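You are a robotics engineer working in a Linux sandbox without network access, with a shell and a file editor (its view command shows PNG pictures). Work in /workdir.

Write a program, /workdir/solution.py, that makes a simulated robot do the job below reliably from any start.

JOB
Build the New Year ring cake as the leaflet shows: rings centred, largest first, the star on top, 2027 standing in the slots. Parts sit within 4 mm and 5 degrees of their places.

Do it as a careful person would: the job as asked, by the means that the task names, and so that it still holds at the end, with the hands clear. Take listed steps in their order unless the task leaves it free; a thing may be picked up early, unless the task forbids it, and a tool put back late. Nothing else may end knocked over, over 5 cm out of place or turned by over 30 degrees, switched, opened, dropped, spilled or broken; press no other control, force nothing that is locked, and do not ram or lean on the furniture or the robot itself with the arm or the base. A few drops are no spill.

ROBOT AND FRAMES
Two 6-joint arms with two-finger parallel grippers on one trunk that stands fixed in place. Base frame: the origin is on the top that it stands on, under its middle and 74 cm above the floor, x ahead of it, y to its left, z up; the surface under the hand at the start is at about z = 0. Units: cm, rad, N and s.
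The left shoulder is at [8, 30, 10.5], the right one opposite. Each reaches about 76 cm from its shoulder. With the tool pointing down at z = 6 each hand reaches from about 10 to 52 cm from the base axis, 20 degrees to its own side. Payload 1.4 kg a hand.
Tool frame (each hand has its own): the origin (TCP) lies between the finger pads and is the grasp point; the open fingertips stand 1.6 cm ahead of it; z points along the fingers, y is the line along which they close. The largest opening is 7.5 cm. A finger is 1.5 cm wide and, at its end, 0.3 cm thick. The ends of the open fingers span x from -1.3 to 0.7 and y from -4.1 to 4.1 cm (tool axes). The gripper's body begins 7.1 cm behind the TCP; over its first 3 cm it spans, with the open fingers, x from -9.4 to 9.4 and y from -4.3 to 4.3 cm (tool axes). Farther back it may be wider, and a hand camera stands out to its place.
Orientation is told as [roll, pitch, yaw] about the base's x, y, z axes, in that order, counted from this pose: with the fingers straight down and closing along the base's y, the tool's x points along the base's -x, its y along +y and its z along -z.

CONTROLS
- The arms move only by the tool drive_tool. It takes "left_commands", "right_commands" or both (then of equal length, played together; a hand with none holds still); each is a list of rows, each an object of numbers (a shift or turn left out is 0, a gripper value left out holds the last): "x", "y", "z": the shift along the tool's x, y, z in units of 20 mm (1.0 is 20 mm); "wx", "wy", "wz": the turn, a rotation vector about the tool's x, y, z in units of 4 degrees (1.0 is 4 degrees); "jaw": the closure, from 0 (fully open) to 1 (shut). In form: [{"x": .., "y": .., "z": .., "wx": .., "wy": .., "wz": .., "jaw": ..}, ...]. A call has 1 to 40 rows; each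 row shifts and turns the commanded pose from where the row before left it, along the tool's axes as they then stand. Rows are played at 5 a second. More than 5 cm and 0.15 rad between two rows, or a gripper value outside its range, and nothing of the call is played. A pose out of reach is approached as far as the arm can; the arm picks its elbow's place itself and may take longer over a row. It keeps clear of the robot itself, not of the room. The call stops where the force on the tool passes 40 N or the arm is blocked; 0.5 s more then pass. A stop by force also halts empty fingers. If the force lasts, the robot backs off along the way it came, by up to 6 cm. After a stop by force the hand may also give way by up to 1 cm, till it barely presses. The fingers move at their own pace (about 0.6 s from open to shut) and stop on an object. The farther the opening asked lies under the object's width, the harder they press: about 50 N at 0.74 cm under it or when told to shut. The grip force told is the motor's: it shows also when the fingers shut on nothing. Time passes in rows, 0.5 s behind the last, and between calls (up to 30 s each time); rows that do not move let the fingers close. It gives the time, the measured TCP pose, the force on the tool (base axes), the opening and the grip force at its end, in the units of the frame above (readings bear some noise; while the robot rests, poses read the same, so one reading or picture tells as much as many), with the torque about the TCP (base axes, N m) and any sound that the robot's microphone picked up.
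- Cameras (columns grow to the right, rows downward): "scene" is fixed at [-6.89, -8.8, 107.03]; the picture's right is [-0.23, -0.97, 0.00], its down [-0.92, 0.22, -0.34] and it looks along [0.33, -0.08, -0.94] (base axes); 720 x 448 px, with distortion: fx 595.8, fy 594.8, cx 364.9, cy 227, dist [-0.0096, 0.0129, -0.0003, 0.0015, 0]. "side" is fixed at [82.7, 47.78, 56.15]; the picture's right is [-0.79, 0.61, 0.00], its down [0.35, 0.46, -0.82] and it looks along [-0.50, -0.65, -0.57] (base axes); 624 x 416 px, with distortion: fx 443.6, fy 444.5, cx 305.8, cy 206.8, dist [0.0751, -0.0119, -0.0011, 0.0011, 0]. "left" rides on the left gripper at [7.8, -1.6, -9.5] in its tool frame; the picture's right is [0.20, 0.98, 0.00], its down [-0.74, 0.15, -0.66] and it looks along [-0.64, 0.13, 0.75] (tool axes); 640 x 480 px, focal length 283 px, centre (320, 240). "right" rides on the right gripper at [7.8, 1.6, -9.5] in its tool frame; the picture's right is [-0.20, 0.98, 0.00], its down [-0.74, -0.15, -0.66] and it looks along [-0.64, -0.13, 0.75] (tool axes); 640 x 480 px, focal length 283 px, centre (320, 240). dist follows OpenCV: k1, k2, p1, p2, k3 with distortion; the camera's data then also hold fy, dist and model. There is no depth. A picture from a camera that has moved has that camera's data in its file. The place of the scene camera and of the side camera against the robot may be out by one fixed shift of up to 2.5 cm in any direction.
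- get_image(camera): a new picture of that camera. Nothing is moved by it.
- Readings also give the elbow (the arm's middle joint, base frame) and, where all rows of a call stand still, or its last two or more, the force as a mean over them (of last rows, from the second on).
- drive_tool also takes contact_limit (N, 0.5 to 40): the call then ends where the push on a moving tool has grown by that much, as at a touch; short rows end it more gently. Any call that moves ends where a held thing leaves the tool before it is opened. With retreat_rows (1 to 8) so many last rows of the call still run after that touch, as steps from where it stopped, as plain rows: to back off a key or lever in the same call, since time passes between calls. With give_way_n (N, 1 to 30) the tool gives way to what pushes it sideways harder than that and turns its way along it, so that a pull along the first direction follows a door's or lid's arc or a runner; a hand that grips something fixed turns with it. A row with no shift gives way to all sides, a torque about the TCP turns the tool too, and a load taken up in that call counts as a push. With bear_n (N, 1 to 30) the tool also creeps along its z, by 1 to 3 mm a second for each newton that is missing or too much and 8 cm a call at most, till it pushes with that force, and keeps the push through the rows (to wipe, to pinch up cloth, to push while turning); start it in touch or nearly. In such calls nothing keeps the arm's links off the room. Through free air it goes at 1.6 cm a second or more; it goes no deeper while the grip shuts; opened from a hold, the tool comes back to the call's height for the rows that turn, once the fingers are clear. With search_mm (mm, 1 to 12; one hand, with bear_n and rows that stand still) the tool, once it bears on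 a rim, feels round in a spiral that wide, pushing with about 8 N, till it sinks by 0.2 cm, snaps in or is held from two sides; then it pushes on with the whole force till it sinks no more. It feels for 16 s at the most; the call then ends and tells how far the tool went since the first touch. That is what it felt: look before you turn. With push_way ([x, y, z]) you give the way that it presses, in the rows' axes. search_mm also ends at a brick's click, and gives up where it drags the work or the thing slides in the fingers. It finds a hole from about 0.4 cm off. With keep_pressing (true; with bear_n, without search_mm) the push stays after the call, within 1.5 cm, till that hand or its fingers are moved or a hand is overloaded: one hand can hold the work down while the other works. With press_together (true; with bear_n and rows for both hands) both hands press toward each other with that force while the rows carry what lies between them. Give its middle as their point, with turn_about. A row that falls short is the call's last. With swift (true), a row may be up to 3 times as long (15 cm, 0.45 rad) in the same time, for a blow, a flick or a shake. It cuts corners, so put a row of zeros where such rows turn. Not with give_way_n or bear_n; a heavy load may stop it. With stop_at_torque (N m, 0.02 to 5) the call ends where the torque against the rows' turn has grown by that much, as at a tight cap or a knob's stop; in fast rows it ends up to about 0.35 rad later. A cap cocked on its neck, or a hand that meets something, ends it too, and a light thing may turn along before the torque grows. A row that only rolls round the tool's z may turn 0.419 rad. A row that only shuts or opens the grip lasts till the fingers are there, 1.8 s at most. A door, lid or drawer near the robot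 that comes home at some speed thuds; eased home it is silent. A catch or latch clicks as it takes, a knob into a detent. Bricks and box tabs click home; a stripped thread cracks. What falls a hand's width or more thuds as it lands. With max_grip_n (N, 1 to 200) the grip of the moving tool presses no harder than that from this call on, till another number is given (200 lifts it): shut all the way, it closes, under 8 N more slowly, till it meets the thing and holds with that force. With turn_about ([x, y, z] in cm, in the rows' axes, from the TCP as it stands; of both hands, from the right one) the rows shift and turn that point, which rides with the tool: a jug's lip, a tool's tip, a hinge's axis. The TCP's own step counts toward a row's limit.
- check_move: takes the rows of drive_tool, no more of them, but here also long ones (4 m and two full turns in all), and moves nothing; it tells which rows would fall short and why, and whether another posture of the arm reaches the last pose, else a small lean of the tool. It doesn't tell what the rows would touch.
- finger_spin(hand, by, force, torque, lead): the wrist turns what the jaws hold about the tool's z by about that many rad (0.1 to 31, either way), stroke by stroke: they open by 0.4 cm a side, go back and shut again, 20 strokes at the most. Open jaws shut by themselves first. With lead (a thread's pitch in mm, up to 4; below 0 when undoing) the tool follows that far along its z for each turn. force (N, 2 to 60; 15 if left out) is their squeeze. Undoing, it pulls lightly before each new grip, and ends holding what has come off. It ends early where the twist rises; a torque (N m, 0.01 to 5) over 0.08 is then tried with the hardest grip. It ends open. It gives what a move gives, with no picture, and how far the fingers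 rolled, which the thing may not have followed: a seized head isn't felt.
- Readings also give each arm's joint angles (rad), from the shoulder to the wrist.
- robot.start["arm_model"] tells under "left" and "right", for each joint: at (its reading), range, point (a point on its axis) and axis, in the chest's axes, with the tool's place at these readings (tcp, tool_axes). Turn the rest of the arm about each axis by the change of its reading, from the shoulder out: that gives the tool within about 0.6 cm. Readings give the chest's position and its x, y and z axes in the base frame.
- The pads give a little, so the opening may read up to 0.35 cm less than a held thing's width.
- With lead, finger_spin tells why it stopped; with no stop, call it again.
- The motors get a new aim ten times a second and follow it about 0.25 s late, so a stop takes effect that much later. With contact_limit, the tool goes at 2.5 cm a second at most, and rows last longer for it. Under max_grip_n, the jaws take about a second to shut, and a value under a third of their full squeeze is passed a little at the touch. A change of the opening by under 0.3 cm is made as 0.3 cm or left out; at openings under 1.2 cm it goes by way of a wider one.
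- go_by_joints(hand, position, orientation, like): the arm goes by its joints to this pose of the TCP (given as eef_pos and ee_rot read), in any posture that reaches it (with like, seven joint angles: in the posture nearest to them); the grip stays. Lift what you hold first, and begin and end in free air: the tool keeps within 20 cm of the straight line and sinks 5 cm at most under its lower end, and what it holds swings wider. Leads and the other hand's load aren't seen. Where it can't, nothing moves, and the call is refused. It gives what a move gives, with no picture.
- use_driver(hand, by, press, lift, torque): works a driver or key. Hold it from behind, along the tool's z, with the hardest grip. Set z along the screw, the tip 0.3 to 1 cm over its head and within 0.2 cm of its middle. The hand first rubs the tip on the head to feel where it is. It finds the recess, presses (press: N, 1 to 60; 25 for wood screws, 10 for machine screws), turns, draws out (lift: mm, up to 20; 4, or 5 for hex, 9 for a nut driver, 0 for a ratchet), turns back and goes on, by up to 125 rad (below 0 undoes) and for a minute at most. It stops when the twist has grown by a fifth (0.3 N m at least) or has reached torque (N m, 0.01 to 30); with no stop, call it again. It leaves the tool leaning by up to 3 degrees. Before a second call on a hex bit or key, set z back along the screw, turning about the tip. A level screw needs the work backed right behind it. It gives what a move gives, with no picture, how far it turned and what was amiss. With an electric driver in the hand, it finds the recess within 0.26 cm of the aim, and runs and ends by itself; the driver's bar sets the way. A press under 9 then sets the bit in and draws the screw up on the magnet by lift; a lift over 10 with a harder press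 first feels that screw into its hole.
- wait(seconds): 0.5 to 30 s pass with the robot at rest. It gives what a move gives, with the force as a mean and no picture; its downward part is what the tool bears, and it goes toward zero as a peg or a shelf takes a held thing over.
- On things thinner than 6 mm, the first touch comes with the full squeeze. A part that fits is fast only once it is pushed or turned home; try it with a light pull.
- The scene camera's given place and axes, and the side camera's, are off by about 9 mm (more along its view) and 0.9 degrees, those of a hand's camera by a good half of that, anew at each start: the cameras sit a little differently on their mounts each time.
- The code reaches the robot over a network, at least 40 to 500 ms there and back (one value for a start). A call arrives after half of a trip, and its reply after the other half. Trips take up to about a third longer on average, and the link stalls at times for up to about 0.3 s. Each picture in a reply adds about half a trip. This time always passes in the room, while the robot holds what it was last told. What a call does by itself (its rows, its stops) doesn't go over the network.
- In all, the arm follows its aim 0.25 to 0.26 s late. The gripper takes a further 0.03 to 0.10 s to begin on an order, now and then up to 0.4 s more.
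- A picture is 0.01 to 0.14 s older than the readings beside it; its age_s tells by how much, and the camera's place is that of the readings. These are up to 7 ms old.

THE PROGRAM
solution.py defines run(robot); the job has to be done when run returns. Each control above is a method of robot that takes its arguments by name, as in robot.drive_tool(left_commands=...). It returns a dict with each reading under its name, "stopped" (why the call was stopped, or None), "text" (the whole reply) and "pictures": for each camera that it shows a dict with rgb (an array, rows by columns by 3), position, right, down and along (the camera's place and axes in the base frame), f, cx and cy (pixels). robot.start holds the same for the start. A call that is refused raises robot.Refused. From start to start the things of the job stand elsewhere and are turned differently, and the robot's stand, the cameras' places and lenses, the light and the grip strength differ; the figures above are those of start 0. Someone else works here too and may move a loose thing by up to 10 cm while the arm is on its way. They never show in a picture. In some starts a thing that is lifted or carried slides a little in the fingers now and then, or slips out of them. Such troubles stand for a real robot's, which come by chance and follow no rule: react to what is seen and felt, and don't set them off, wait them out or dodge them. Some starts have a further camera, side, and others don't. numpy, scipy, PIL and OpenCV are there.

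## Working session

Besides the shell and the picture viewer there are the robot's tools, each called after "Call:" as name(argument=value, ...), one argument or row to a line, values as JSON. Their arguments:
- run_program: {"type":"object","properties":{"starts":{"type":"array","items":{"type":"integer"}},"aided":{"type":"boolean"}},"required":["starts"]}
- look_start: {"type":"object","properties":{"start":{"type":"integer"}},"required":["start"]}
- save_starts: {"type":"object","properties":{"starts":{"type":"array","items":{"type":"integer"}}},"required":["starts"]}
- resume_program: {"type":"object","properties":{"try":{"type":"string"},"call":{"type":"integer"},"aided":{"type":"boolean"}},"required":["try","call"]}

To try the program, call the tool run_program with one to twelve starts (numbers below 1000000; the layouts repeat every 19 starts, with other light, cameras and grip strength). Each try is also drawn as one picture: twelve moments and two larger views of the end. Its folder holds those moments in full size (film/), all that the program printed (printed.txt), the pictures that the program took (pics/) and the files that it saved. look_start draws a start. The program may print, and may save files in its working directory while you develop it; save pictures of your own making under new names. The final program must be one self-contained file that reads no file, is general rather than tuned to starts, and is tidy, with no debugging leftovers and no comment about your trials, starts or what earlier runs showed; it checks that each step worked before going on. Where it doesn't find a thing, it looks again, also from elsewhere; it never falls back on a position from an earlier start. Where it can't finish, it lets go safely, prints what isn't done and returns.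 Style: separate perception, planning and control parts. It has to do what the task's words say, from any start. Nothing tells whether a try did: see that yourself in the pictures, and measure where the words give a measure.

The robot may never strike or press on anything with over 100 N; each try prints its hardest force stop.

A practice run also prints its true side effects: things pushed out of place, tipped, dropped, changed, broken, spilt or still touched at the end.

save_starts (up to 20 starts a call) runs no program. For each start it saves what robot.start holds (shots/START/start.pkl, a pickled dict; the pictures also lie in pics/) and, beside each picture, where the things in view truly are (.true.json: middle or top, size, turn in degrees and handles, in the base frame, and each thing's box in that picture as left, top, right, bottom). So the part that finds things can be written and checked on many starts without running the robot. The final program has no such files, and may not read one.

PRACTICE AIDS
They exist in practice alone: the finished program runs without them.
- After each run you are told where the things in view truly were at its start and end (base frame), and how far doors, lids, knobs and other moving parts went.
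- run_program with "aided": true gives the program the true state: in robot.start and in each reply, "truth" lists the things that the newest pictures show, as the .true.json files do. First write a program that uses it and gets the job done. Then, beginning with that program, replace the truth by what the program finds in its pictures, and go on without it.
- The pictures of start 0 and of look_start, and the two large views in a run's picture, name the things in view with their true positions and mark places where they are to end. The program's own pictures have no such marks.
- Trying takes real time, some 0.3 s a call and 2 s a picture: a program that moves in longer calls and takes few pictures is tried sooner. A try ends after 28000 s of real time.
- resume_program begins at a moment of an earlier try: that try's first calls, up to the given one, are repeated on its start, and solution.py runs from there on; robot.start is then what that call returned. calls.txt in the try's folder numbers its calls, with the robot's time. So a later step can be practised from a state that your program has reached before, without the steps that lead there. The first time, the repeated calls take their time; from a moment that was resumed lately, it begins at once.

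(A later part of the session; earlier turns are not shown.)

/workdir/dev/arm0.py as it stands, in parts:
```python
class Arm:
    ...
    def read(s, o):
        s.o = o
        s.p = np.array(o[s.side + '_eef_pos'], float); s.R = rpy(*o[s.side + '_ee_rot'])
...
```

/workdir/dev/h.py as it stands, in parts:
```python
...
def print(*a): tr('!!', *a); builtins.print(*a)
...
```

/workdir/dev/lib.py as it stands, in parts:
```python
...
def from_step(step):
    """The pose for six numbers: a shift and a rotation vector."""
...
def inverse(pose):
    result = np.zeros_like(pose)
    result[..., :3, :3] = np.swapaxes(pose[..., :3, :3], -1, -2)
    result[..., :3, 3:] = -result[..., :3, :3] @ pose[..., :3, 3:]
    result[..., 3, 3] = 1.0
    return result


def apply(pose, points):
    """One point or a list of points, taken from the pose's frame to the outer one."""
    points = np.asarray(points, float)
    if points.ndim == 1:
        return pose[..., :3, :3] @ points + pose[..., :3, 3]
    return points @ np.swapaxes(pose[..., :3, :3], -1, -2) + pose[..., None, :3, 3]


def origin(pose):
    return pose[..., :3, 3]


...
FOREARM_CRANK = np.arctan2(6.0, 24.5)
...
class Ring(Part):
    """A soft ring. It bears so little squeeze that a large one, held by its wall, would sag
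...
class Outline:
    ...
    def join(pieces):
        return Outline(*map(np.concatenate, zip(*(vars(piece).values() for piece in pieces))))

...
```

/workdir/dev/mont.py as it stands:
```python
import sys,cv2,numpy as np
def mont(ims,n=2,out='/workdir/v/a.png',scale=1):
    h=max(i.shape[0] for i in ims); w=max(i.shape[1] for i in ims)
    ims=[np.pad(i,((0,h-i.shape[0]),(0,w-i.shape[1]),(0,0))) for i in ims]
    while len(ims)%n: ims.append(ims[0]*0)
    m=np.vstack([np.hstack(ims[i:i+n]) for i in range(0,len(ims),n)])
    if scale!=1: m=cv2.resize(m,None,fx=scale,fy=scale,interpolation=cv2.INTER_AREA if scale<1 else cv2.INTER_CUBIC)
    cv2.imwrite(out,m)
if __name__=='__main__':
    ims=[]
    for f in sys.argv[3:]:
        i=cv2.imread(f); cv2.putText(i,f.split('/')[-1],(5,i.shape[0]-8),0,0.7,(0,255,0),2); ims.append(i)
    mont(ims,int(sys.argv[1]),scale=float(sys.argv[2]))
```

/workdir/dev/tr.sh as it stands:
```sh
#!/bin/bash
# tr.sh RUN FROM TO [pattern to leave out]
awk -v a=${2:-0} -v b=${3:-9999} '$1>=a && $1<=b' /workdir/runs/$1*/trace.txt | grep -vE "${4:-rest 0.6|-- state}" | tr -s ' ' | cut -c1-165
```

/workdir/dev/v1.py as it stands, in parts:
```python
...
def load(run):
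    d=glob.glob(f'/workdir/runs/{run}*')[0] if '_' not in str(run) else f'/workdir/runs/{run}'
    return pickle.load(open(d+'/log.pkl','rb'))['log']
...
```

```bash
cd /workdir; cat src/48_* src/42_*; cat dev/v1.py
```

```text
# ======================================================================================
# Perception: parts at rest and in the hand
# ======================================================================================


@cache
def model_of(part, in_holder=False):
    if isinstance(part, Ring):
        return RingModel(part)
    if isinstance(part, Star):
        return SolidModel(star_pieces(), PEG_LENGTH * in_holder)
    return SolidModel(figure_pieces(part.digit), 0.75 * in_holder)


def hide_part(view, part, pose, border=2):
    if isinstance(part, Ring):
        pieces = [turned((part.radius, 0.0), (part.radius, RING_HEIGHT))]
    else:
        pieces = model_of(part).pieces
    for corners in pieces:
        view.hide(apply(pose, corners), border)


def measure_resting(view, part, guess, doubt, tilt=0.02):
    """The fit of a part that stands within doubt (cm) and tilt of the guess."""
    model = model_of(part, tilt_of(guess) < 0.5)
    if not isinstance(part, Ring):
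        foot = shift(*origin(guess))
        spread = np.array([doubt, doubt, 0.06 + 4 * tilt, tilt, tilt, 0.03 + doubt / 10])
        return model.seek(view, lambda values: foot @ from_step(values) @ inverse(foot) @ guess,
                          spread)
    spread = np.array([doubt, doubt, 0.15 + 5 * tilt, tilt, tilt, 1.0])
    fit = model.seek(view, lambda values: guess @ from_step(values * (1, 1, 1, 1, 1, 0))
                     @ turn("z", values[..., 5]), spread)
    fit.pose = fit.pose @ turn("z", -fit.values[5])
    return fit


def measure_heading(view, rings, usual):
    """Which way the rings on one tray face. Each one's icing tells that up to a wave."""
    yaws = usual + span(np.pi / 2, 0.005)
    votes = 0.3 * np.cos(4 * (yaws - usual))
    for ring in rings:
        fit = measure_resting(view, ring, ring.pose, 1.0)
        votes += fit.sound * np.cos(ring.waves * (yaws - yaw_of(ring.pose) - fit.values[5]))
    return yaws[votes.argmax()]


def measure_stacked(view, ring, guess, doubt):
    """The fit of a ring that lies level in the stack, within doubt (cm) of the guess."""
    start = guess @ shift(z=-0.1)
    fit = model_of(ring).seek(view, lambda values: start @ upright(*np.moveaxis(values, -1, 0)),
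                              np.array([doubt, doubt, 0.04, 1.0]))
    fit.pose = guess @ shift(*fit.values[:2])
    return fit


def measure_in_views(views, part, doubt):
    """The mean pose of a part on the board, from the views that show it well; or None."""
    if isinstance(part, Ring) and tilt_of(part.pose) < 0.06:
        fits = [measure_stacked(view, part, part.pose, doubt) for view in views]
    else:
        fits = [measure_resting(view, part, part.pose, doubt) for view in views]
        leaning = [measure_resting(view, part, part.pose, doubt, 0.15) for view in views]
        merits = [evidence(views, part, fit.pose).sum() if fit.sound else -np.inf
                  for fit in fits + leaning]
        if max(merits[len(fits):]) > 1.2 * max(0, *merits[:len(fits)]) + 10:
            return straightened((fits + leaning)[np.argmax(merits)].pose)
    fits = [fit for fit in fits if fit.sound]
    if not fits:
        return None
    best = best_of(fits).pose
    agreeing = [origin(fit.pose) for fit in fits if length(origin(fit.pose) - origin(best)) < 0.5]
    return straightened(shift(*np.mean(agreeing, 0) - origin(best)) @ best)


def board_error(view, board, stack, hiding):
    """What takes the board to where the view has it, or None. hiding lists parts and poses."""
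    view = view.moved()
    for part, pose in hiding:
        hide_part(view, part, pose)
    fit = measure_board(view, board, len(stack), 0.15, 0.005)
    return fit.pose @ inverse(board) if fit.share > 0.7 and fit.count > 25 else None


def fixed_view(picture, correction=np.eye(4)):
    pose = shift(*picture["position"])
    pose[:3, :3] = Rotation.from_matrix(
        np.transpose([picture[axis] for axis in ("right", "down", "along")])).as_matrix()
    return View(picture, correction @ pose)


def unlike(part, poses, scores, count):
    """The best few poses that differ well from each other."""
    chosen = []
    for pose in poses[np.argsort(-scores)]:
        if all(part.distance(pose, other) > 1.0 for other in chosen):
            chosen.append(pose)
        if len(chosen) == count:
            break
    return chosen


def likely_poses(view, part, spots):
    """The poses, of the part's stances at these spots, that stand out most in one view."""
    model, poses, scores = model_of(part), [], []
    spots = spots[view.shows(view.pixels(spots + part.centre))]
    if not len(spots):
        return []
    for stance in part.stances if part.pose is not None else part.level_stances:
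        outline = model.outline(apply(inverse(stance), view.eye - spots.mean(0)))
        tried = shift(*spots.T) @ stance
        poses.append(tried[np.argsort(-model.score(view, outline.thinned(32), tried, True))[:40]])
        scores.append(model.score(view, outline.thinned(150), poses[-1], True))
    return unlike(part, np.concatenate(poses), np.concatenate(scores), 20)


def spot_ring(view, ring, spots):
    """For each spot, on what share of its round a level ring of this size stands out there."""
    def standing_out(places, count):
        inner, crest, outer = (
            view.nearest(view.dough, view.pixels(places[:, None] + ring.centre + circle(count) * radius))
            for radius in (ring.radius - 2.1, ring.middle - 0.1, ring.radius + 0.6))
        return np.clip((crest - np.maximum(inner, outer)) / 0.4, 0, 1).mean(1)

    scores = standing_out(spots, 10)
    best = np.argsort(-scores)[:300]
    return np.bincount(best, standing_out(spots[best], 60), len(spots))


def spot_solids(view, spots):
    """For each spot, how much it stands out from all about it as pale or as chocolate."""
    def standing_out(image, height):
        places = spots + height * UP
        pixels = view.pixels(places)
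        about = view.nearest(image, view.pixels(places[:, None] + 2.7 * circle(16)))
        middle = view.nearest(blurred(image, 1.2), pixels)
        return (middle - about.mean(1) - 1.5 * about.std(1)) * view.shows(pixels)

    return np.maximum(standing_out(view.blue, 4.0), standing_out(view.cocoa, 1.0))


def evidence(views, part, pose):
    """In each view, by how many points the outline is borne out more than it is not."""
    model, spread = model_of(part, tilt_of(pose) < 0.2), [0.2] * 3 + [0.02] * 3
    fits = [fit_outline(view, model, around(pose), spread, (5, 3, 2)) for view in views]
    return np.array([fit.count * (1 - 0.5 / max(fit.share, 0.1)) for fit in fits])


def candidates(views, part, spots):
    """Poses that stand out in one of the last two views, moved to where all views agree."""
    def refined(lead):
        def place(values):
            return lead @ shift(*part.centre) @ from_step(values) @ shift(*-part.centre)

        return place(search(views, model, place, np.repeat([0.25, 0.12], 3))[0])

    model, poses, scores = model_of(part), [], []
    for view in views[-2:]:
        for lead in likely_poses(view, part, spots):
            ray = unit(apply(lead, part.centre) - view.eye)
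            poses.append(shift(*np.outer(np.roll(span(2.4, 0.15), 17), ray).T) @ lead)
            scores.append(joint_score(views, model, poses[-1], roughly=True))
    leads = unlike(part, np.concatenate(poses), np.concatenate(scores), 5) if poses else []
    return [refined(lead) for lead in leads]


def recognise(views, parts, spots):
    """The parts and poses near the spots that two views at least bear out, the surest first."""
    found = []
    for part in parts:
        for pose in candidates(views, part, spots):
            support = np.sort(evidence(views, part, pose))
            if support[-2] > 20 and support.sum() > 40:
                found.append((support.sum(), part, pose))
    return [entry[1:] for entry in sorted(found, key=lambda entry: -entry[0])]


def straightened(pose):
    """The pose without a tilt that is too slight to be told from the errors of measuring."""
    return levelled(pose, pose[2, 3]) if tilt_of(pose) < 0.06 else pose


class Held:
    """Follows a part in the fingers from picture to picture.

    Its values are a step from the planned pinch, a soft part's squash, the direction of
    that, and the turn of a ring's icing. Drift and slip tell by how much they may change,
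    and wrench by what factor the search widens when the part is not found within that.
    One picture hardly shows how far off a slim part is, so for that the first and the third
    of these count across and along the camera's ray.
    """

    RING = np.array([[0.05, 0.05, 0.1, 0.04, 0.015, 0.03, 0.02, 0.05, 0.02],
                     [0.45, 0.08, 0.3, 0.06, 0.1, 0.05, 0.05, 0.1, 1.0]])
    BY_EDGES = np.array([[0.08, 0.04, 0.025, 0.015, 0.02, 0.02, 1e-4, 1e-4, 1e-4],
                         [0.45, 0.05, 0.06, 0.06, 0.08, 0.05, 1e-4, 1e-4, 1e-4]])
    BY_FACES = np.array([[0.08, 0.06, 0.025, 0.015, 0.01, 0.008, 1e-4, 1e-4, 1e-4],
                         [0.45, 0.06, 0.06, 0.015, 0.02, 0.008, 1e-4, 1e-4, 1e-4]])
    WRENCH = np.array([1.3, 1.2, 1.5, 3.0, 2.0, 2.0, 1.5, 1.0, 1.0])
    ALONG_PADS = np.array([1, 0, 1, 0, 1, 0, 1, 1, 1])

    def __init__(self, part, grip, planned, reached):
        self.part = part
        self.pinch = grip.pinch
        self.planned = inverse(planned) @ grip.pinch
        step = to_step(inverse(self.planned) @ inverse(reached) @ grip.pinch)
        self.values = np.r_[step, part.squash, 0.0, 0.0] * self.ALONG_PADS
        self.axes = np.eye(len(self.values))
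        self.seen = False
        self.soft, self.flat = isinstance(part, Ring), grip.flat
        self.drift, self.slip = (self.RING if self.soft else
                                 self.BY_FACES if self.flat else self.BY_EDGES)

    @property
    def squash(self):
        return self.values[6]

    @property
    def grasp(self):
        """The tool's pose on the part as that will lie when it is let go."""
        return self.pinch @ inverse(self.planned @ from_step(self.values[:6]))

    @property
    def flat_grasp(self):
        """The same, for a part that a level surface has turned back out of its sag."""
        return self.pinch @ inverse(self.planned @ upright(*self.values[[0, 1, 2, 5]]))

    def shape(self, values):
        squash = np.tile(np.eye(4), values.shape[:-1] + (1, 1))
        squash[..., 1, 1] = values[..., 6]
        squash = turn("z", values[..., 7]) @ squash @ turn("z", -values[..., 7])
        return (self.planned @ from_step(values[..., :6]) @ squash @ inverse(self.pinch)
                @ turn("z", values[..., 8]))

    def slid(self, view, model, place):
        """Fits that start from slides along the pads: the best one for each height or pitch."""
        outline = outline_in(view, model, place(0 * self.values))
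        second, values = (2, span(0.5, 0.25)) if self.soft else (4, span(0.16, 0.08))
        for value in () if len(outline.points) < 9 else (0.0,) if self.flat else values:
            slides = np.zeros((25, len(self.values)))
            slides[:, 0], slides[:, second] = np.linspace(-1.2, 1.2, 25), value
            lead = slides[model.score(view, outline, place(slides)).argmax()]
            fit = fit_outline(view, model, lambda change: place(lead + change),
                              np.minimum(2 * self.drift, self.slip), (4, 3, 2, 2))
            fit.values = fit.values + lead
            yield fit

    def update(self, view, tool, may_jump=True):
        """Measures the part anew; returns the share of its outline that the view bears out."""
        def place(change):
            return tool @ self.shape(self.values + change @ self.axes)

        if self.flat:
            self.values = self.values * self.ALONG_PADS
        if not self.soft:
            ray = view.eye - apply(tool @ self.shape(self.values), self.part.centre)
            x, _, z = ray @ (tool @ self.planned)[:3, :3]
            self.axes[:3, :3] = turn("y", -np.arctan2(x, z))[:3, :3]
        model = model_of(self.part)
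        fit = fit_outline(view, model, place, self.drift, (5, 3, 2))
        if may_jump:
            jumped = best_of([model.seek(view, place, self.slip), *self.slid(view, model, place)])
            gain = 1.03 if self.soft else 1.1
            fit = jumped if jumped.support > gain * fit.support + 3 or not self.seen else fit
        if fit.share < 0.6:
            wrenched = model.seek(view, place, self.WRENCH * self.slip)
            if wrenched.share > 0.65 and wrenched.support > 1.3 * fit.support:
                fit = wrenched
        if fit.share > 0.5:
            self.values, self.seen = self.values + fit.values @ self.axes, True
        return fit.share

    def sink(self, tool, depth):
        """Takes the part to be so much lower than was thought, along the camera's ray."""
        rise = ((tool @ self.planned)[:3, :3] @ self.axes[2, :3])[2]
        self.values = self.values - self.axes[2] * depth / max(rise, 0.5)

# ======================================================================================
# Perception: the fingers and the board
# ======================================================================================

WORKPLACE = np.array([30.0, 0.0, 0.0])
REACH = 85.0


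class FingerModel:
    """The silhouettes of both open fingers in the tool frame."""

    roughness = 0.4
    EDGES = (("tip", "nail", 2, (0, 0, 1)), ("nail", "knee", 8, (0, 1, 0)),
             ("knee", "shoulder", 16, (0, 1, 0)), ("tip", "heel", 5, (0, -1, 0)),
             ("heel", "back", 16, (0, -1, 0)))

    def __init__(self, opening):
        self.opening = opening

    def outline(self, eye):
        pieces = []
        for sign, (start, end, count, outward) in itertools.product((-1, 1), self.EDGES):
            ends = (np.array([FINGER[start], FINGER[end]]) + (0, self.opening / 2, 0))
            pieces.append(Outline.line(*ends * (1, sign, 1), np.multiply(outward, (1, sign, 1)),
                                       count))
        return Outline.join(pieces)

    def edges(self, view, pose, outline, pixels, normals, reach):
        offsets, size = find_steps(view, view.brightness, pixels, normals, reach)
        return offsets, size > 0.05


def measure_mount(pictures, side, opening):
    """The camera's pose in the tool frame, from the fingers as it sees them in every picture."""
    blend = dict(pictures[0], rgb=np.mean([picture["rgb"] for picture in pictures], 0))
    view = View(blend, nominal_mount(side))
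    model = FingerModel(opening)
    shifts = shift(*grid(span(1.8, 0.15), span(1.8, 0.15), span(1.8, 0.3)))
    scores = contrast(view, np.minimum(view.brightness, 0.55), model.outline(None), shifts, 0.15)
    fit = fit_outline(view, model, from_step, [1.0] * 3 + [0.008] * 3, (6, 4, 3, 2, 2),
                      to_step(shifts[scores.argmax()]))
    return inverse(fit.pose) @ view.pose, fit.share


class BoardModel:
    """The slate board with its gold disc, and with so many rings hiding a part of it."""

    roughness = 0.35

    def __init__(self, rings=0):
        self.levels = np.arange(rings)
        spots = np.stack(grid(np.arange(-8.0, 12.0), np.arange(-10.0, 11.0, 2.0), (BOARD_TOP,)), -1)
        self.slate = spots[np.hypot(spots[:, 0] - DISC_AHEAD, spots[:, 1]) > DISC_RADIUS + 0.8]

    def in_sight(self, eye, points):
        heights = DISC_TOP + (self.levels + 0.6) * RING_HEIGHT
        shares = (heights[:, None] - points[:, 2]) / (eye[2] - points[:, 2])
        crossings = points + shares[..., None] * (eye - points) - (DISC_AHEAD, 0, 0)
        return (length(crossings[..., :2]) > 8.3 - 0.6 * self.levels[:, None]).all(0)

    def outline(self, eye):
        radial = circle(120)
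        pieces = [Outline(radial * DISC_RADIUS + (DISC_AHEAD, 0, BOARD_TOP + 0.08),
                          np.cross(UP, radial), -radial)]
        for outward in circle(4):
            middle = outward * (*BOARD_HALF, 0)
            half = np.cross(UP, outward) * (*BOARD_HALF, 0)
            if (eye - middle) @ outward < 0:
                middle = middle + BOARD_TOP * UP
            else:
                middle = middle + (BOARD_TOP - 0.87) * UP
            pieces.append(Outline.line(middle - half, middle + half, outward, 40, 0.02))
        outline = Outline.join(pieces)
        return outline[self.in_sight(eye, outline.points)]

    def edges(self, view, pose, outline, pixels, normals, reach):
        image, least = (view.glow, 0.025) if reach < 5 else (view.warmth, 0.05)
        offsets, size = find_steps(view, image, pixels, normals, reach)
        return offsets, size > least

    def score(self, view, outline, poses):
        eye = apply(inverse(poses[0]), view.eye)
        slate = view.pixels(apply(poses, self.slate[self.in_sight(eye, self.slate)]))
        return (mean_shown(view, slate, view.nearest(view.slate, slate))
                - contrast(view, view.slate, outline, poses, 0.8))


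def measure_board(view, board, rings, shift_doubt, turn_doubt):
    """The board's pose as a view has it whose own pose is in so much doubt."""
    def place(values):
        return view.pose @ from_step(values) @ inverse(view.pose) @ board

    model, spread = BoardModel(rings), np.repeat([shift_doubt, turn_doubt], 3)
    if shift_doubt < 0.5:
        return fit_outline(view, model, place, spread, (5, 3, 2))
    return fit_outline(view, model, around(place(*search([view], model, place, spread))),
                       [3.0] * 3 + [0.1] * 3, (12, 8, 4, 3, 2))


def find_board(view):
    """The board's pose as a fixed camera has it, or None."""
    model, spots = BoardModel(), spots_about(WORKPLACE, REACH, 1.0)
    radial = circle(24)
    disc = Outline(radial * DISC_RADIUS + BOARD_TOP * UP, np.cross(UP, radial), -radial)
    poses = shift(*spots.T)
    scores = (contrast(view, view.golden, disc, poses, 1.0, (-0.5, 0.5))
              - contrast(view, view.slate, disc, poses, 1.0))
    poses = poses[scores.argmax()] @ headings(90, shift(-DISC_AHEAD))
    board = poses[model.score(view, model.outline(100 * UP), poses).argmax()]
    fit = fit_outline(view, model, around(board), [2.0, 2.0, 3.0, 0.015, 0.015, 0.1],
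                      (8, 6, 4, 3, 2, 2))
    return fit.pose if fit.sound else None


def fit_calibration(foot, side, shots, opening, board):
    """An arm's calibration from joint readings with pictures of the board, or None."""
    def sighting(shot, doubt):
        readings, picture = shot
        view = View(picture, calibration.camera(readings))
        view.hide_hand(calibration.tool(readings), opening)
        return view, measure_board(view, board, 0, doubt, doubt / 30)

    if not shots:
        return None
    mount, share = measure_mount([picture for _, picture in shots], side, opening)
    calibration = Calibration(foot, mount)
    for shot in sorted(shots, key=lambda shot: -sighting(shot, 2.0)[1].count):
        view, fit = sighting(shot, 1.0 if calibration.sightings else 2.0)
        if fit.share > 0.7 and fit.count > 60:
            calibration.learn(shot[0], board @ inverse(fit.pose) @ view.pose, board, fit.covariance)
    return calibration if share > 0.4 and len(calibration.sightings) >= 5 else None


from lib import *
import pickle,sys,glob
from mont import mont
np.set_printoptions(precision=2,suppress=True,linewidth=170)
def load(run):
    d=glob.glob(f'/workdir/runs/{run}*')[0] if '_' not in str(run) else f'/workdir/runs/{run}'
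    return pickle.load(open(d+'/log.pkl','rb'))['log']
def pic_of(e):
    p=e['pic']
    return dict(p,rgb=cv2.imdecode(p['rgb'],1)) if p['rgb'].ndim<3 else p
def view_of(e):
    v=View(pic_of(e),e['cam']);v.hide_hand(e['tool'],e['opening']);return v
def draw(v,model,pose,im=None,k=2,col=None):
    if im is None: im=cv2.resize(v.rgb[:,:,::-1].astype('u1'),None,fx=k,fy=k,interpolation=cv2.INTER_CUBIC)
    o=outline_in(v,model,pose)
    if len(o.points)==0: return im
    px,n=o.seen_in(v,pose);d,f=model.edges(v,pose,o,px,n,2);ok=f&(np.abs(d)<2*model.roughness)
    for p,s in zip(px,ok):
        cv2.circle(im,tuple(((p+.5)*k-.5).round().astype(int).tolist()),1,col or ((0,255,0) if s else (255,0,255)),-1)
    return im
def tile(ims,cols,path='/workdir/v/a.png'):
    h=max(i.shape[0] for i in ims);w=max(i.shape[1] for i in ims);rows=-(-len(ims)//cols)
    out=np.zeros((rows*h,cols*w,3),'u1')
    for k,i in enumerate(ims): out[k//cols*h:k//cols*h+i.shape[0],k%cols*w:k%cols*w+i.shape[1]]=i
    cv2.imwrite(path,out)
if __name__=='__main__':
    L=load(sys.argv[1]);ims=[]
    for i in map(int,sys.argv[2:]):
        im=np.ascontiguousarray(pic_of(L[i])['rgb'][:,:,::-1]);cv2.putText(im,str(i),(5,20),0,.7,(0,255,255),2);ims.append(im)
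    tile(ims,2 if len(ims)<5 else 3)
```

```bash
cd /workdir; for r in runs/049*; do echo $r; awk '/ cost /{n=$2" "$3" "$4" "$6; c=0} / held /{c++; if(c==1||c==3) printf "%s%s", (c==1? " | " n " ":" "), $5} END{print ""}' $r/trace.txt | sed 's/the //g; s/cm //g; s/right/R/g; s/left/L/g'; done; cd dev; python3 v1.py 049_start219 103 104 110 113 114 120
```

```text
runs/049_start210
 | 16.0 R 1.43/2 1.36/2 | 14.8 R 1.40/2 1.31/3 | 13.6 R 1.38/2 1.38/2 | 12.4 R 1.43/3 1.40/2 | 11.2 R 1.43/2 1.43/2 | 10.0 R 1.43/2 1.31/3 | 10.0 R 1.33/3 1.33/3 | 8.8 R 1.43/2 1.43/2 | 7.6 R 1.38/3 1.38/2 | 6.4 R 5.57/2 5.57/2 | 5.2 R 4.37/3 4.37/2 | star R 3.5 4.26/10 4.26/10 | a figure 7 cost 0.76/12 0.76/11 | a figure 2 cost 0.78/12 0.78/12 | a figure 0 cost 0.76/17 0.76/17 | a figure 2 cost 0.78/8 0.78/9
runs/049_start211
 | 16.0 L 1.39/2 1.39/2 | 14.8 R 1.39/3 1.39/2 | 14.8 L 1.43/2 1.33/3 | 13.6 L 1.43/3 1.39/2 | 12.4 R 1.50/2 1.39/2 | 11.2 R 1.39/2 1.39/3 | 10.0 L 1.46/3 1.43/1 | 8.8 L 1.43/2 1.43/2 | 7.6 R 1.46/3 1.43/2 | 6.4 L 5.68/2 5.34/3 | 5.2 R 4.56/3 4.56/3 | star L 10.9 4.25/13 4.25/13 | star L 2.8 4.28/8 4.28/7 | a figure 2 cost 0.78/24 0.78/25 | a figure 7 cost 0.78/12 0.78/13 | a figure 0 cost 0.78/12 0.78/12 | a figure 0 cost 0.78/10 0.78/10 | a figure 0 cost 0.78/12 0.78/11 | a figure 2 cost 0.75/44 0.75/44 | a figure 0 cost 0.78/15 0.78/15
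runs/049_start215
 | 16.0 R 1.44/3 1.35/3 | 14.8 R 1.42/2 1.35/2 | 14.8 R 1.44/2 1.33/4 | 13.6 R 1.46/2 1.31/4 | 12.4 R 1.48/3 1.37/4 | 11.2 R 1.40/2 1.33/3 | 10.0 R 1.42/2 1.40/2 | 8.8 R 1.40/3 1.40/2 | 7.6 R 1.46/2 1.44/2 | 6.4 R 5.69/3 5.69/2 | 5.2 R 4.30/4 4.30/4 | star R 1.8 4.27/12 4.27/12 | a figure 0 cost 0.76/31 0.76/31 | a figure 7 cost 0.76/14 0.76/15 | a figure 2 cost 0.74/28 0.74/29 | a figure 2 cost 0.74/47 0.74/47
runs/049_start219
 | 16.0 R 1.40/3 1.40/3 | 14.8 R 1.45/2 1.36/3 | 13.6 R 1.47/2 1.31/4 | 12.4 R 1.47/2 1.45/2 | 11.2 R 1.36/3 1.38/4 | 10.0 R 1.38/4 1.38/3 | 10.0 R 1.40/3 1.40/2 | 8.8 R 1.45/2 1.45/2 | 7.6 R 1.27/6 1.27/6 | 7.6 R 1.15/7 1.15/5 | 7.6 R 1.20/4 1.20/4
runs/049_start220
 | 16.0 L 1.42/2 1.35/3 | 14.8 R 1.48/3 1.40/2 | 13.6 L 1.44/3 1.41/2 | 12.4 R 1.44/2 1.43/2 | 11.2 R 1.48/2 1.32/5 | 11.2 L 1.38/2 1.38/2 | 10.0 L 1.44/3 1.42/2 | 8.8 L 1.46/3 1.45/2 | 8.8 L 1.32/2 1.32/3 | 7.6 R 1.38/3 1.38/3 | 6.4 L 5.64/2 5.64/2 | 6.4 L 5.54/2 5.54/2 | 5.2 R 4.54/3 4.54/3 | 5.2 L 4.36/3 4.37/3 | star L 6.8 0.64/26 0.65/26 | star L 3.3 4.25/9 4.25/9 | a figure 2 cost 0.75/38 0.75/38 | a figure 0 cost 0.78/8 0.78/9 | a figure 2 cost 0.78/12 0.78/11 | a figure 7 cost 0.77/10 0.77/11
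runs/049_start222
 | 16.0 R 1.39/2 1.39/3 | 16.0 R 1.22/3 1.22/2 | 14.8 R 1.36/2 1.22/4 | 14.8 R 1.25/2 1.23/2 | 16.0 R 1.36/3 1.36/3 | 14.8 R 1.26/4 1.23/3 | 13.6 R 1.41/3 1.20/4 | 12.4 R 1.47/2 1.39/2 | 11.2 R 1.44/3 1.42/2 | 10.0 R 1.38/3 1.36/3 | 10.0 R 1.42/2 1.42/2 | 8.8 R 1.38/4 1.38/3 | 7.6 R 1.42/3 1.42/3 | 6.4 R 5.71/3 5.71/3 | 5.2 R 4.77/2 4.75/1 | star R 2.2 4.22/15 4.22/16 | a figure 0 cost 0.75/37 0.75/37 | a figure 7 cost 0.75/15 0.75/15 | a figure 2 cost 0.77/15 0.77/16 | a figure 2 cost 0.78/13 0.78/12
runs/049_start223
 | 16.0 R 1.40/2 1.40/2 | 14.8 R 1.36/3 1.36/2 | 13.6 R 1.43/3 1.40/3 | 12.4 R 1.46/2 1.36/3 | 11.2 R 1.43/2 1.43/2 | 10.0 R 1.40/3 1.24/3 | 8.8 R 1.40/4 1.40/4 | 7.6 R 1.46/2 1.46/2 | 6.4 R 5.70/3 5.70/3 | 5.2 R 4.43/3 4.43/4 | star R 1.5 4.28/9 4.28/9 | a figure 0 cost 0.78/21 0.78/21 | a figure 7 cost 0.78/14 0.78/14 | a figure 2 cost 0.78/13 0.78/14 | a figure 2 cost 0.74/43 0.74/43
runs/049_start226
 | 16.0 R 1.41/2 1.35/2 | 14.8 R 1.43/2 1.36/2 | 14.8 R 1.45/3 R | 14.8 R 1.24/2 1.08/3 | 16.0 R R | 14.8 R 1.88/4 | 14.8 R 1.84/3 | 14.8 R 1.51/4 | 14.8 R 1.29/4 1.19/3 | 13.6 R 1.43/2 1.36/3 | 12.4 R 1.43/2 1.41/2 | 11.2 R 1.47/2 1.40/2 | 10.0 R 1.41/2 1.40/2 | 8.8 R 1.44/3 1.43/2 | 7.6 R 1.23/4 1.24/5 | 6.4 R 5.70/2 5.71/2 | 5.2 R 4.39/3 4.39/2 | star R 10.1 4.28/10 4.24/7 | star R 1.9 4.24/10 4.24/10 | a figure 7 cost 0.76/13 0.76/13 | a figure 2 cost 0.78/10 0.78/9 | a figure 0 cost 0.78/10 0.78/11 | a figure 2 cost 0.78/11 0.78/11 | star R 2.0 4.24/11 | star R 2.0 4.24/10
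```

View /workdir/v/a.png

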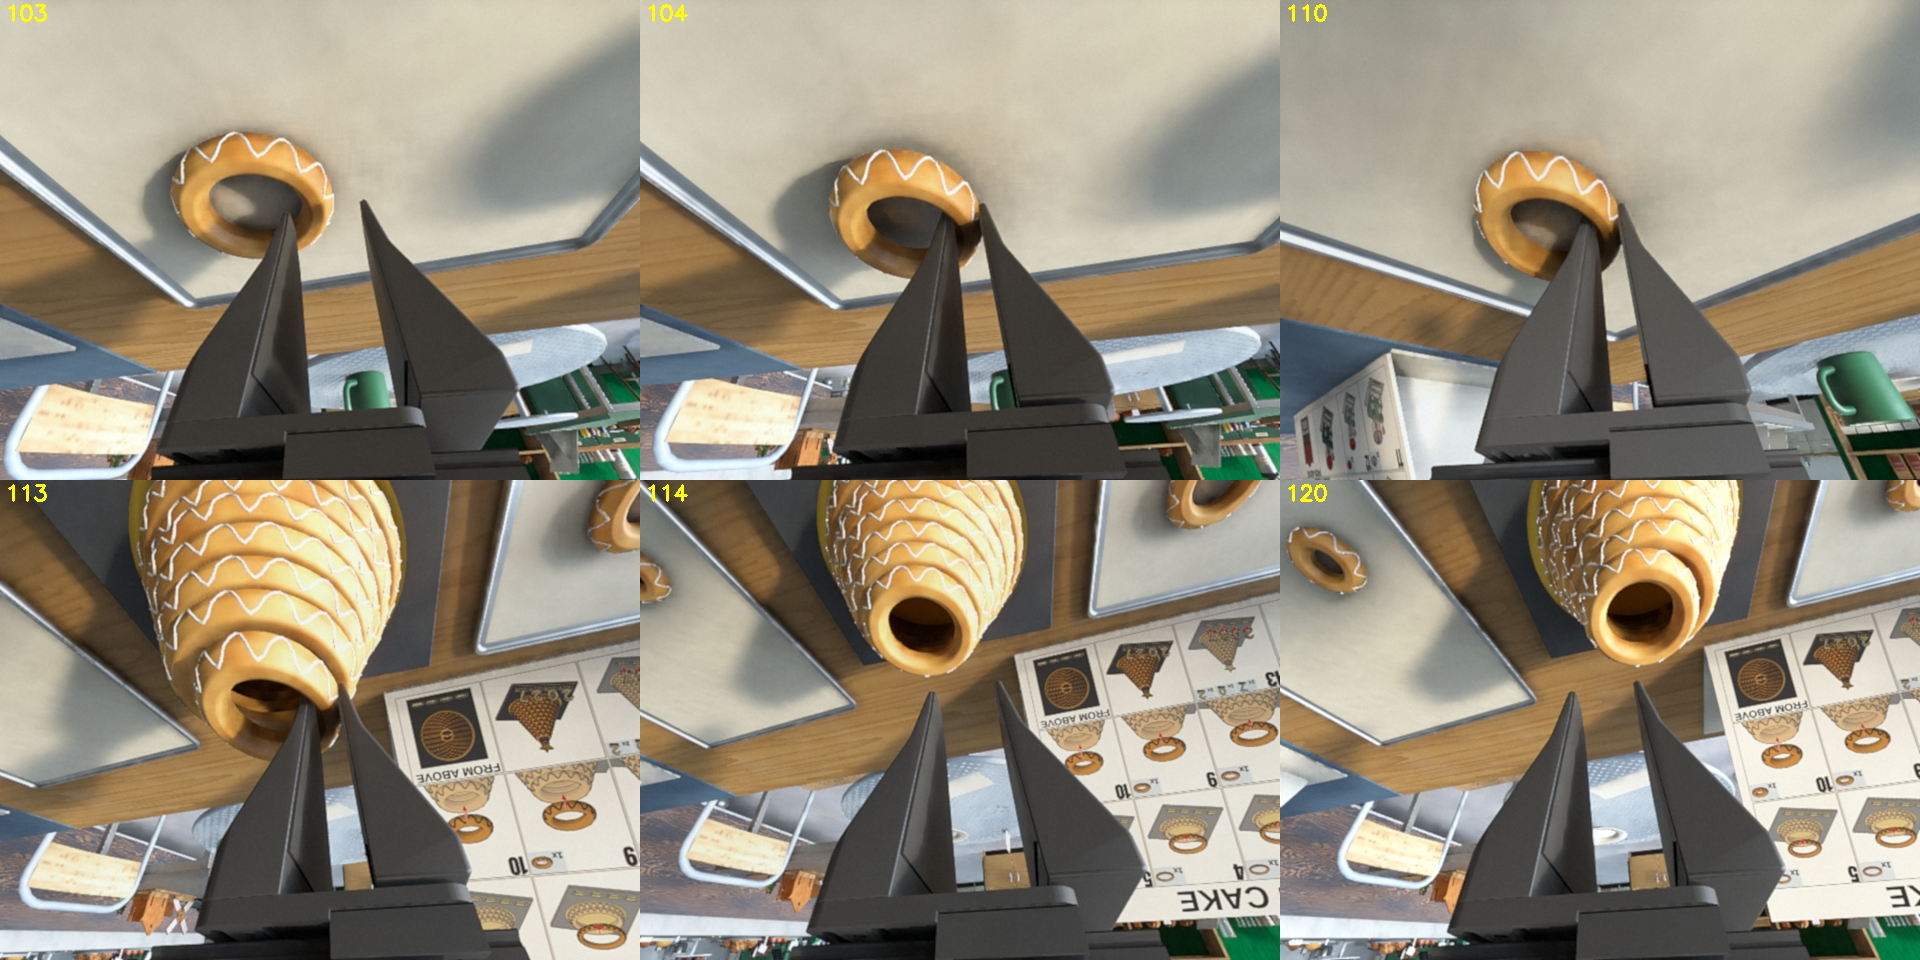

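```bash
cd /workdir/dev; grep heading ../runs/049*/trace.txt | cut -c1-70; cat > r1.py <<'E'
from v1 import *
import re
rows=[]
for d in sorted(glob.glob('/workdir/runs/04[1-9]*'))+sorted(glob.glob('/workdir/runs/05*')):
    try: L=pickle.load(open(d+'/log.pkl','rb'))['log']
    except Exception: continue
    T={int(m[1]):m[2] for m in re.finditer(r'#(\d+) held \S+ (\S+)',open(d+'/trace.txt').read())}
    for i,e in enumerate(L):
        if e['tag']=='track' and L[i-1]['tag']=='sight' and e['part'] is not None and e['part']<8 and e['truth']:
            r=Ring(e['part']);t=L[i-1]['truth'].get('almond ring%.1f'%(2*r.radius))
            if not t: continue
            g=e['tool']@e['planned']@from_step(e['after'][:6])  # pinch frame
            # bearing of the fingers as seen from the ring's middle
            c=origin(g@inverse(e['pinch']));mid=apply(e['tool'],inverse(e['planned'])[:3,3]*0+origin(e['planned']))
            b=np.degrees(np.arctan2(*(mid-c)[1::-1]))-t['yaw'];n=360/len(r.sides)
            y=np.degrees(np.arctan2(*e['tool'][1::-1,1]))-t['yaw']
            rows.append((r.level,(b+n/2)%n-n/2,(y+n/2)%n-n/2,e['after'][2],e['after'][0],T.get(i),d[-12:],i,t['foot_top_z'][0]))
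for r in sorted(rows,key=lambda r:float(r[5].split('/')[0]))[:32]: print('L%d bearing %5.1f close %5.1f z %.2f x %.2f %s %s #%d at z%.1f'%r)
print()
for r in sorted(rows):
    if r[0]==7: print('L%d bearing %5.1f close %5.1f z %.2f x %.2f %s %s #%d at z%.1f'%r)
pickle.dump(rows,open('r1.pkl','wb'))
E
python3 r1.py
```

```text
../runs/049_start210/trace.txt: 199 heading -94.6 -95.0 ring 0.91/187 
../runs/049_start210/trace.txt: 207 heading -90.9 -91.0 ring 0.91/97 r
../runs/049_start211/trace.txt: 207 heading -96.0 -96.0 ring 0.86/205 
../runs/049_start211/trace.txt: 213 heading -88.9 -89.0 ring 0.91/93 r
../runs/049_start215/trace.txt: 178 heading -103.8 -104.0 ring 0.82/17
../runs/049_start215/trace.txt: 184 heading -91.5 -92.0 ring 0.92/98 r
../runs/049_start219/trace.txt: 164 heading -86.5 -87.0 ring 0.82/182 
../runs/049_start219/trace.txt: 171 heading -90.5 -92.0 ring 0.84/108 
../runs/049_start220/trace.txt: 195 heading -99.2 -100.0 ring 0.90/204
../runs/049_start220/trace.txt: 202 heading -91.2 -92.0 ring 0.81/85 r
../runs/049_start222/trace.txt: 190 heading -98.7 -98.0 ring 0.85/198 
../runs/049_start222/trace.txt: 197 heading -88.9 -89.0 ring 0.91/79 r
../runs/049_start223/trace.txt: 194 heading -105.1 -104.0 ring 0.90/16
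../runs/049_start223/trace.txt: 201 heading -90.2 -89.0 ring 0.93/101 
../runs/049_start226/trace.txt: 169 heading -94.1 -94.0 ring 0.85/183 
../runs/049_start226/trace.txt: 176 heading -88.9 -89.0 ring 0.91/88 r
L7 bearing   0.5 close  -1.2 z 0.06 x -0.02 1.15/7 049_start219 #110 at z0.4
L7 bearing -10.4 close  -6.2 z 0.15 x 0.26 1.20/4 049_start219 #117 at z11.0
L1 bearing  -6.9 close  -8.4 z 0.19 x -0.05 1.22/2 s/041_start9 #49 at z0.2
L0 bearing -10.3 close -11.0 z 0.26 x -0.02 1.22/3 049_start222 #40 at z1.2
L7 bearing   3.9 close   2.0 z 0.00 x -0.10 1.23/4 049_start226 #150 at z0.4
L1 bearing  -5.9 close  -8.2 z -0.19 x -0.24 1.24/2 049_start226 #72 at z2.6
L1 bearing  11.2 close  10.2 z 0.11 x -0.05 1.25/4 /048_start21 #21 at z0.4
L1 bearing  -7.5 close  -8.2 z -0.21 x -0.18 1.25/2 049_start222 #84 at z2.6
L1 bearing   2.9 close   6.9 z 0.06 x 0.20 1.26/4 049_start222 #99 at z0.4
L7 bearing   2.2 close   0.3 z -0.16 x -0.04 1.27/6 049_start219 #104 at z0.4
L1 bearing  -8.2 close  -8.4 z -0.17 x -0.27 1.29/3 /048_start21 #2 at z2.6
L1 bearing   6.9 close   7.5 z 0.09 x 0.09 1.29/4 049_start226 #98 at z0.4
L6 bearing  -0.7 close  -2.8 z 0.17 x -0.04 1.32/2 049_start220 #105 at z9.6
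L5 bearing  -0.3 close  -3.1 z -0.02 x -0.10 1.33/3 049_start210 #86 at z8.2
L4 bearing  -0.3 close   0.4 z 0.10 x 0.02 1.35/4 /048_start21 #52 at z0.4
L4 bearing  -1.5 close   0.7 z 0.11 x 0.11 1.36/3 049_start219 #72 at z0.4
L1 bearing  -1.6 close  -0.9 z -0.27 x 0.04 1.36/2 049_start222 #47 at z0.4
L0 bearing  -1.7 close  -4.6 z 0.14 x -0.12 1.36/3 049_start222 #93 at z1.2
L1 bearing  -3.3 close  -0.7 z 0.12 x 0.06 1.36/3 049_start223 #43 at z0.4
L2 bearing   0.0 close  -0.0 z 0.14 x -0.06 1.38/2 049_start210 #49 at z0.4
L7 bearing   1.5 close   0.4 z 0.17 x -0.06 1.38/3 049_start210 #100 at z0.4
L5 bearing   5.4 close   1.6 z 0.03 x -0.15 1.38/4 049_start219 #81 at z0.4
L4 bearing  -2.5 close  -0.6 z 0.06 x -0.05 1.38/2 049_start220 #81 at z6.8
L7 bearing  -3.1 close   0.6 z 0.04 x 0.13 1.38/3 049_start220 #112 at z0.4
L5 bearing   3.7 close   0.1 z 0.03 x -0.15 1.38/3 049_start222 #143 at z0.4
L6 bearing   2.0 close   0.2 z 0.01 x -0.06 1.38/4 049_start222 #158 at z0.4
L1 bearing   0.3 close   0.8 z 0.03 x 0.02 1.39/2 /046_start23 #46 at z0.4
L6 bearing   0.3 close  -0.4 z 0.12 x -0.05 1.39/4 /048_start21 #75 at z0.4
L7 bearing  -3.3 close  -0.2 z 0.05 x 0.11 1.39/3 /048_start21 #83 at z0.4
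L0 bearing  -1.1 close   0.3 z 0.09 x 0.13 1.39/2 049_start211 #34 at z0.4
L1 bearing  -0.9 close  -0.2 z 0.15 x 0.02 1.39/3 049_start211 #44 at z0.4
L4 bearing  -1.1 close  -0.2 z 0.10 x 0.11 1.39/2 049_start211 #85 at z0.4

L7 bearing -10.4 close  -6.2 z 0.15 x 0.26 1.20/4 049_start219 #117 at z11.0
L7 bearing  -3.3 close  -0.2 z 0.05 x 0.11 1.39/3 /048_start21 #83 at z0.4
L7 bearing  -3.1 close   0.6 z 0.04 x 0.13 1.38/3 049_start220 #112 at z0.4
L7 bearing  -2.7 close  -0.3 z 0.10 x 0.09 1.46/3 049_start211 #114 at z0.4
L7 bearing  -0.8 close  -2.5 z 0.08 x -0.01 1.42/3 049_start222 #168 at z0.4
L7 bearing  -0.2 close  -1.2 z -0.25 x -0.01 1.46/2 049_start223 #102 at z0.4
L7 bearing   0.4 close  -1.3 z 0.02 x -0.11 1.44/2 041_start110 #89 at z0.4
L7 bearing   0.5 close  -1.2 z 0.06 x -0.02 1.15/7 049_start219 #110 at z0.4
L7 bearing   1.5 close   0.4 z 0.17 x -0.06 1.38/3 049_start210 #100 at z0.4
L7 bearing   2.2 close   0.3 z -0.16 x -0.04 1.27/6 049_start219 #104 at z0.4
L7 bearing   3.7 close   0.5 z 0.10 x -0.03 1.46/2 049_start215 #99 at z0.4
L7 bearing   3.9 close   2.0 z 0.00 x -0.10 1.23/4 049_start226 #150 at z0.4
```

```bash
cd /workdir; ls runs/049_start219 | head -20; awk '$0~/ (60[0-5]|63[4-8])\./' runs/049_start219/calls.txt | cut -c1-260 | head -20; dev/tr.sh 049_start226 1000 1200 | grep -A12 '7.6 cm'; grep -n -i -E 'grip|squeez' dev/*.txt dev/*.md 2>/dev/null | head
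```

```text
calls.txt
film
film.png
log.pkl
pics
printed.txt
solution.py
states.pkl
trace.txt
337 600.8 s drive_tool
338 602.7 s drive_tool
339 604.3 s drive_tool
340 604.6 s get_image
363 635.0 s drive_tool
364 636.8 s drive_tool
365 638.2 s drive_tool
366 638.4 s get_image
1165 the 7.6 cm ring right cost 0.8 width 1.5 pitch -0.2 [ 46.17 -58.2 0.4 ] -> [ 42.84 -20.22 11. ]
1171 #148 rest 1.5 0.89/147 step [-0.38 -1.75 -0.11] err [-0.1 -0.35 -0.11] T0/0 
1180 #149 rest 0.4 0.91/137 step [0.02 0.11 0.03] err [-0.08 -0.25 -0.08] T0/0 
1186 lowered to 0.09 [ 4.6 -4.2 1. ]
1190 #150 held 0.93 1.23/4 [-0.1 -0.03 0. 0.01 0. -0. 0.8 ] err [ 0.06 0.5 -0.06] T0/0 
1193 #151 held 0.92 1.24/5 [-0.1 -0.03 -0. 0.02 0.01 -0. 0.8 ] err [-0.06 0.5 -0.09] T0/0 
1200 #152 held 0.92 1.24/5 [-0.08 -0.04 0.03 0.02 0. -0.01 0.8 ] err [-0.34 0.5 -0.21] T0/0 OFF [-0.1 0.04] z2.3 T0 Y29
1200 seat [-0.01 0.04 -0.02] board 1.00/94
```

```bash
cd /workdir/dev; cat > r2.py <<'E'
from v1 import *
import re
for run in ('049_start219','049_start226','049_start215','049_start222'):
    d='/workdir/runs/'+run
    C=[(float(l.split()[1]),l.split()[3]) for l in open(d+'/calls.txt') if l[0].isdigit()]
    L=load(run);T={int(m[1]):m[2] for m in re.finditer(r'#(\d+) held \S+ (\S+)',open(d+'/trace.txt').read())}
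    o=[]
    for i,e in enumerate(L):
        if e['tag']=='track' and L[i-1]['tag']=='sight' and e['part']<8:
            k=min(range(len(C)),key=lambda k:abs(C[k][0]-e['time']))
            o.append('L%d %.1f %.1f %s b%.2f'%(e['part'],C[k-1][0]-C[k-2][0],C[k][0]-C[k-1][0],T[i],e['q'][2]-FOREARM_CRANK))
    print(run,' | '.join(o))
E
python3 r2.py; ls /workdir/dev /workdir/runs | tr '\n' ' '
```

```text
049_start219 L0 1.9 1.4 1.40/3 b0.65 | L1 2.5 0.9 1.45/2 b0.76 | L2 1.9 1.0 1.47/2 b0.56 | L3 1.9 0.9 1.47/2 b1.31 | L4 2.5 0.9 1.36/3 b0.63 | L5 1.8 1.4 1.38/4 b0.66 | L5 1.9 0.9 1.40/3 b1.24 | L6 1.9 0.9 1.45/2 b0.92 | L7 1.9 1.6 1.27/6 b0.37 | L7 1.8 1.4 1.15/7 b0.65 | L7 2.1 1.1 1.20/4 b1.38
049_start226 L0 2.7 1.1 1.41/2 b0.46 | L1 2.1 1.3 1.43/2 b0.52 | L1 2.2 1.1 1.45/3 b0.87 | L1 3.1 1.2 1.24/2 b1.32 | L1 6.0 1.1 1.88/4 b0.67 | L1 5.9 1.1 1.84/3 b0.68 | L1 5.9 1.1 1.51/4 b0.59 | L1 2.3 1.2 1.29/4 b0.65 | L2 2.2 1.2 1.43/2 b0.50 | L3 2.1 1.2 1.43/2 b1.51 | L4 2.1 1.1 1.47/2 b1.22 | L5 2.7 1.1 1.41/2 b0.65 | L6 2.4 1.1 1.44/3 b0.85 | L7 2.1 1.6 1.23/4 b0.58
049_start215 L0 1.9 0.8 1.44/3 b0.65 | L1 2.1 0.9 1.42/2 b0.74 | L1 2.3 0.9 1.44/2 b1.17 | L2 1.8 0.9 1.46/2 b0.60 | L3 1.9 0.8 1.48/3 b1.09 | L4 1.9 0.8 1.40/2 b0.92 | L5 2.4 0.9 1.42/2 b0.61 | L6 2.4 0.9 1.40/3 b1.09 | L7 1.8 0.9 1.46/2 b0.57
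049_start222 L0 2.6 1.1 1.39/2 b0.53 | L0 2.8 1.1 1.22/3 b0.69 | L1 2.5 1.2 1.36/2 b0.64 | L1 2.8 1.1 1.25/2 b1.51 | L0 2.8 1.1 1.36/3 b0.81 | L1 2.1 1.1 1.26/4 b0.57 | L2 2.1 1.1 1.41/3 b0.49 | L3 2.0 1.2 1.47/2 b1.19 | L4 2.1 1.0 1.44/3 b1.17 | L5 3.0 1.1 1.38/3 b0.46 | L5 1.9 1.6 1.42/2 b0.70 | L6 2.6 1.1 1.38/4 b0.64 | L7 2.1 1.1 1.42/3 b0.54
/workdir/dev: _res.py a1.py a10.py a2.py a3.py a4.py a5.py a6.py a7.py a8.py a9.py arm0.py b1.py b10.py b11.py b12.py b13.py b14.py b15.py b16.py b17.py b18.py b2.py b3.py b4.py b5.py b6.py b7.py b8.py b9.py build.sh c1.py c2.py c3.py c4.py cal1.pkl crop.py drop.py e1.py e2.py ed.py exp1.py exp2.py exp3.py exp4.py finger.pkl g1.py g2.py g3.py g4.py g5.py g6.py h.py h_truth.py k1.py k2.pkl k2.py k3.py k4.py k5.py k6.py k7.py kin.py lib.py lib_043.py lib_044.py m1.py m2.py m3.py m4.py m5.py m6.py mont.py n1.py n2.py n3.py n4.py n5.py n6.py o1.py o2.py o3.py p1.pkl p1.py p2.py p3.py q1.py r1.pkl r1.py r2.py r3.py r4.py r5.py r6.py resume.sh s1.py s16.pkl s2.py s3.py s4.py s5.py show.py sol_031.py st.py sum.sh t1.py t10.py t11.py t12.py t13.py t14.py t2.py t3.py t4.py t5.py t6.py t7.py t8.py t9.py t_common.py tr.sh trace.txt v1.py vis0.py w1.py w2.py w3.py w4.py w5.py w6.py w7.py  /workdir/runs: 002_start2 003_start0 004_start11 004_start2 004_start3 005_start16 006_start4 007_start16 007_start5 008_start16 009_start0 009_start17 009_start5 009_start8 010_start5 010_start8 011_start5 011_start8 012_start5 013_start5 014_start5 015_start8 016_start8 017_start8 018_start5 018_start8 019_start17 019_start8 020_start14 021_start14 022_start14 023_start16 023_start5 024_start0 025_start1 025_start3 025_start6 026_start1 026_start2 026_start7 026_start9 027_start1 027_start3 027_start9 028_start2 029_start11 029_start15 029_start8 030_start12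 030_start15 031_start110 031_start113 031_start7 031_start9 032_start113 033_start113 034_start113 035_start9 036_start9 037_start110 037_start113 037_start9 038_start9 039_start3 039_start9 040_start9 041_start110 041_start9 042_start9 043_start110 044_start110 045_start21 045_start23 045_start30 046_start21 046_start23 046_start30 047_start110 048_start21 049_start210 049_start211 049_start215 049_start219 049_start220 049_start222 049_start223 049_start226 
```

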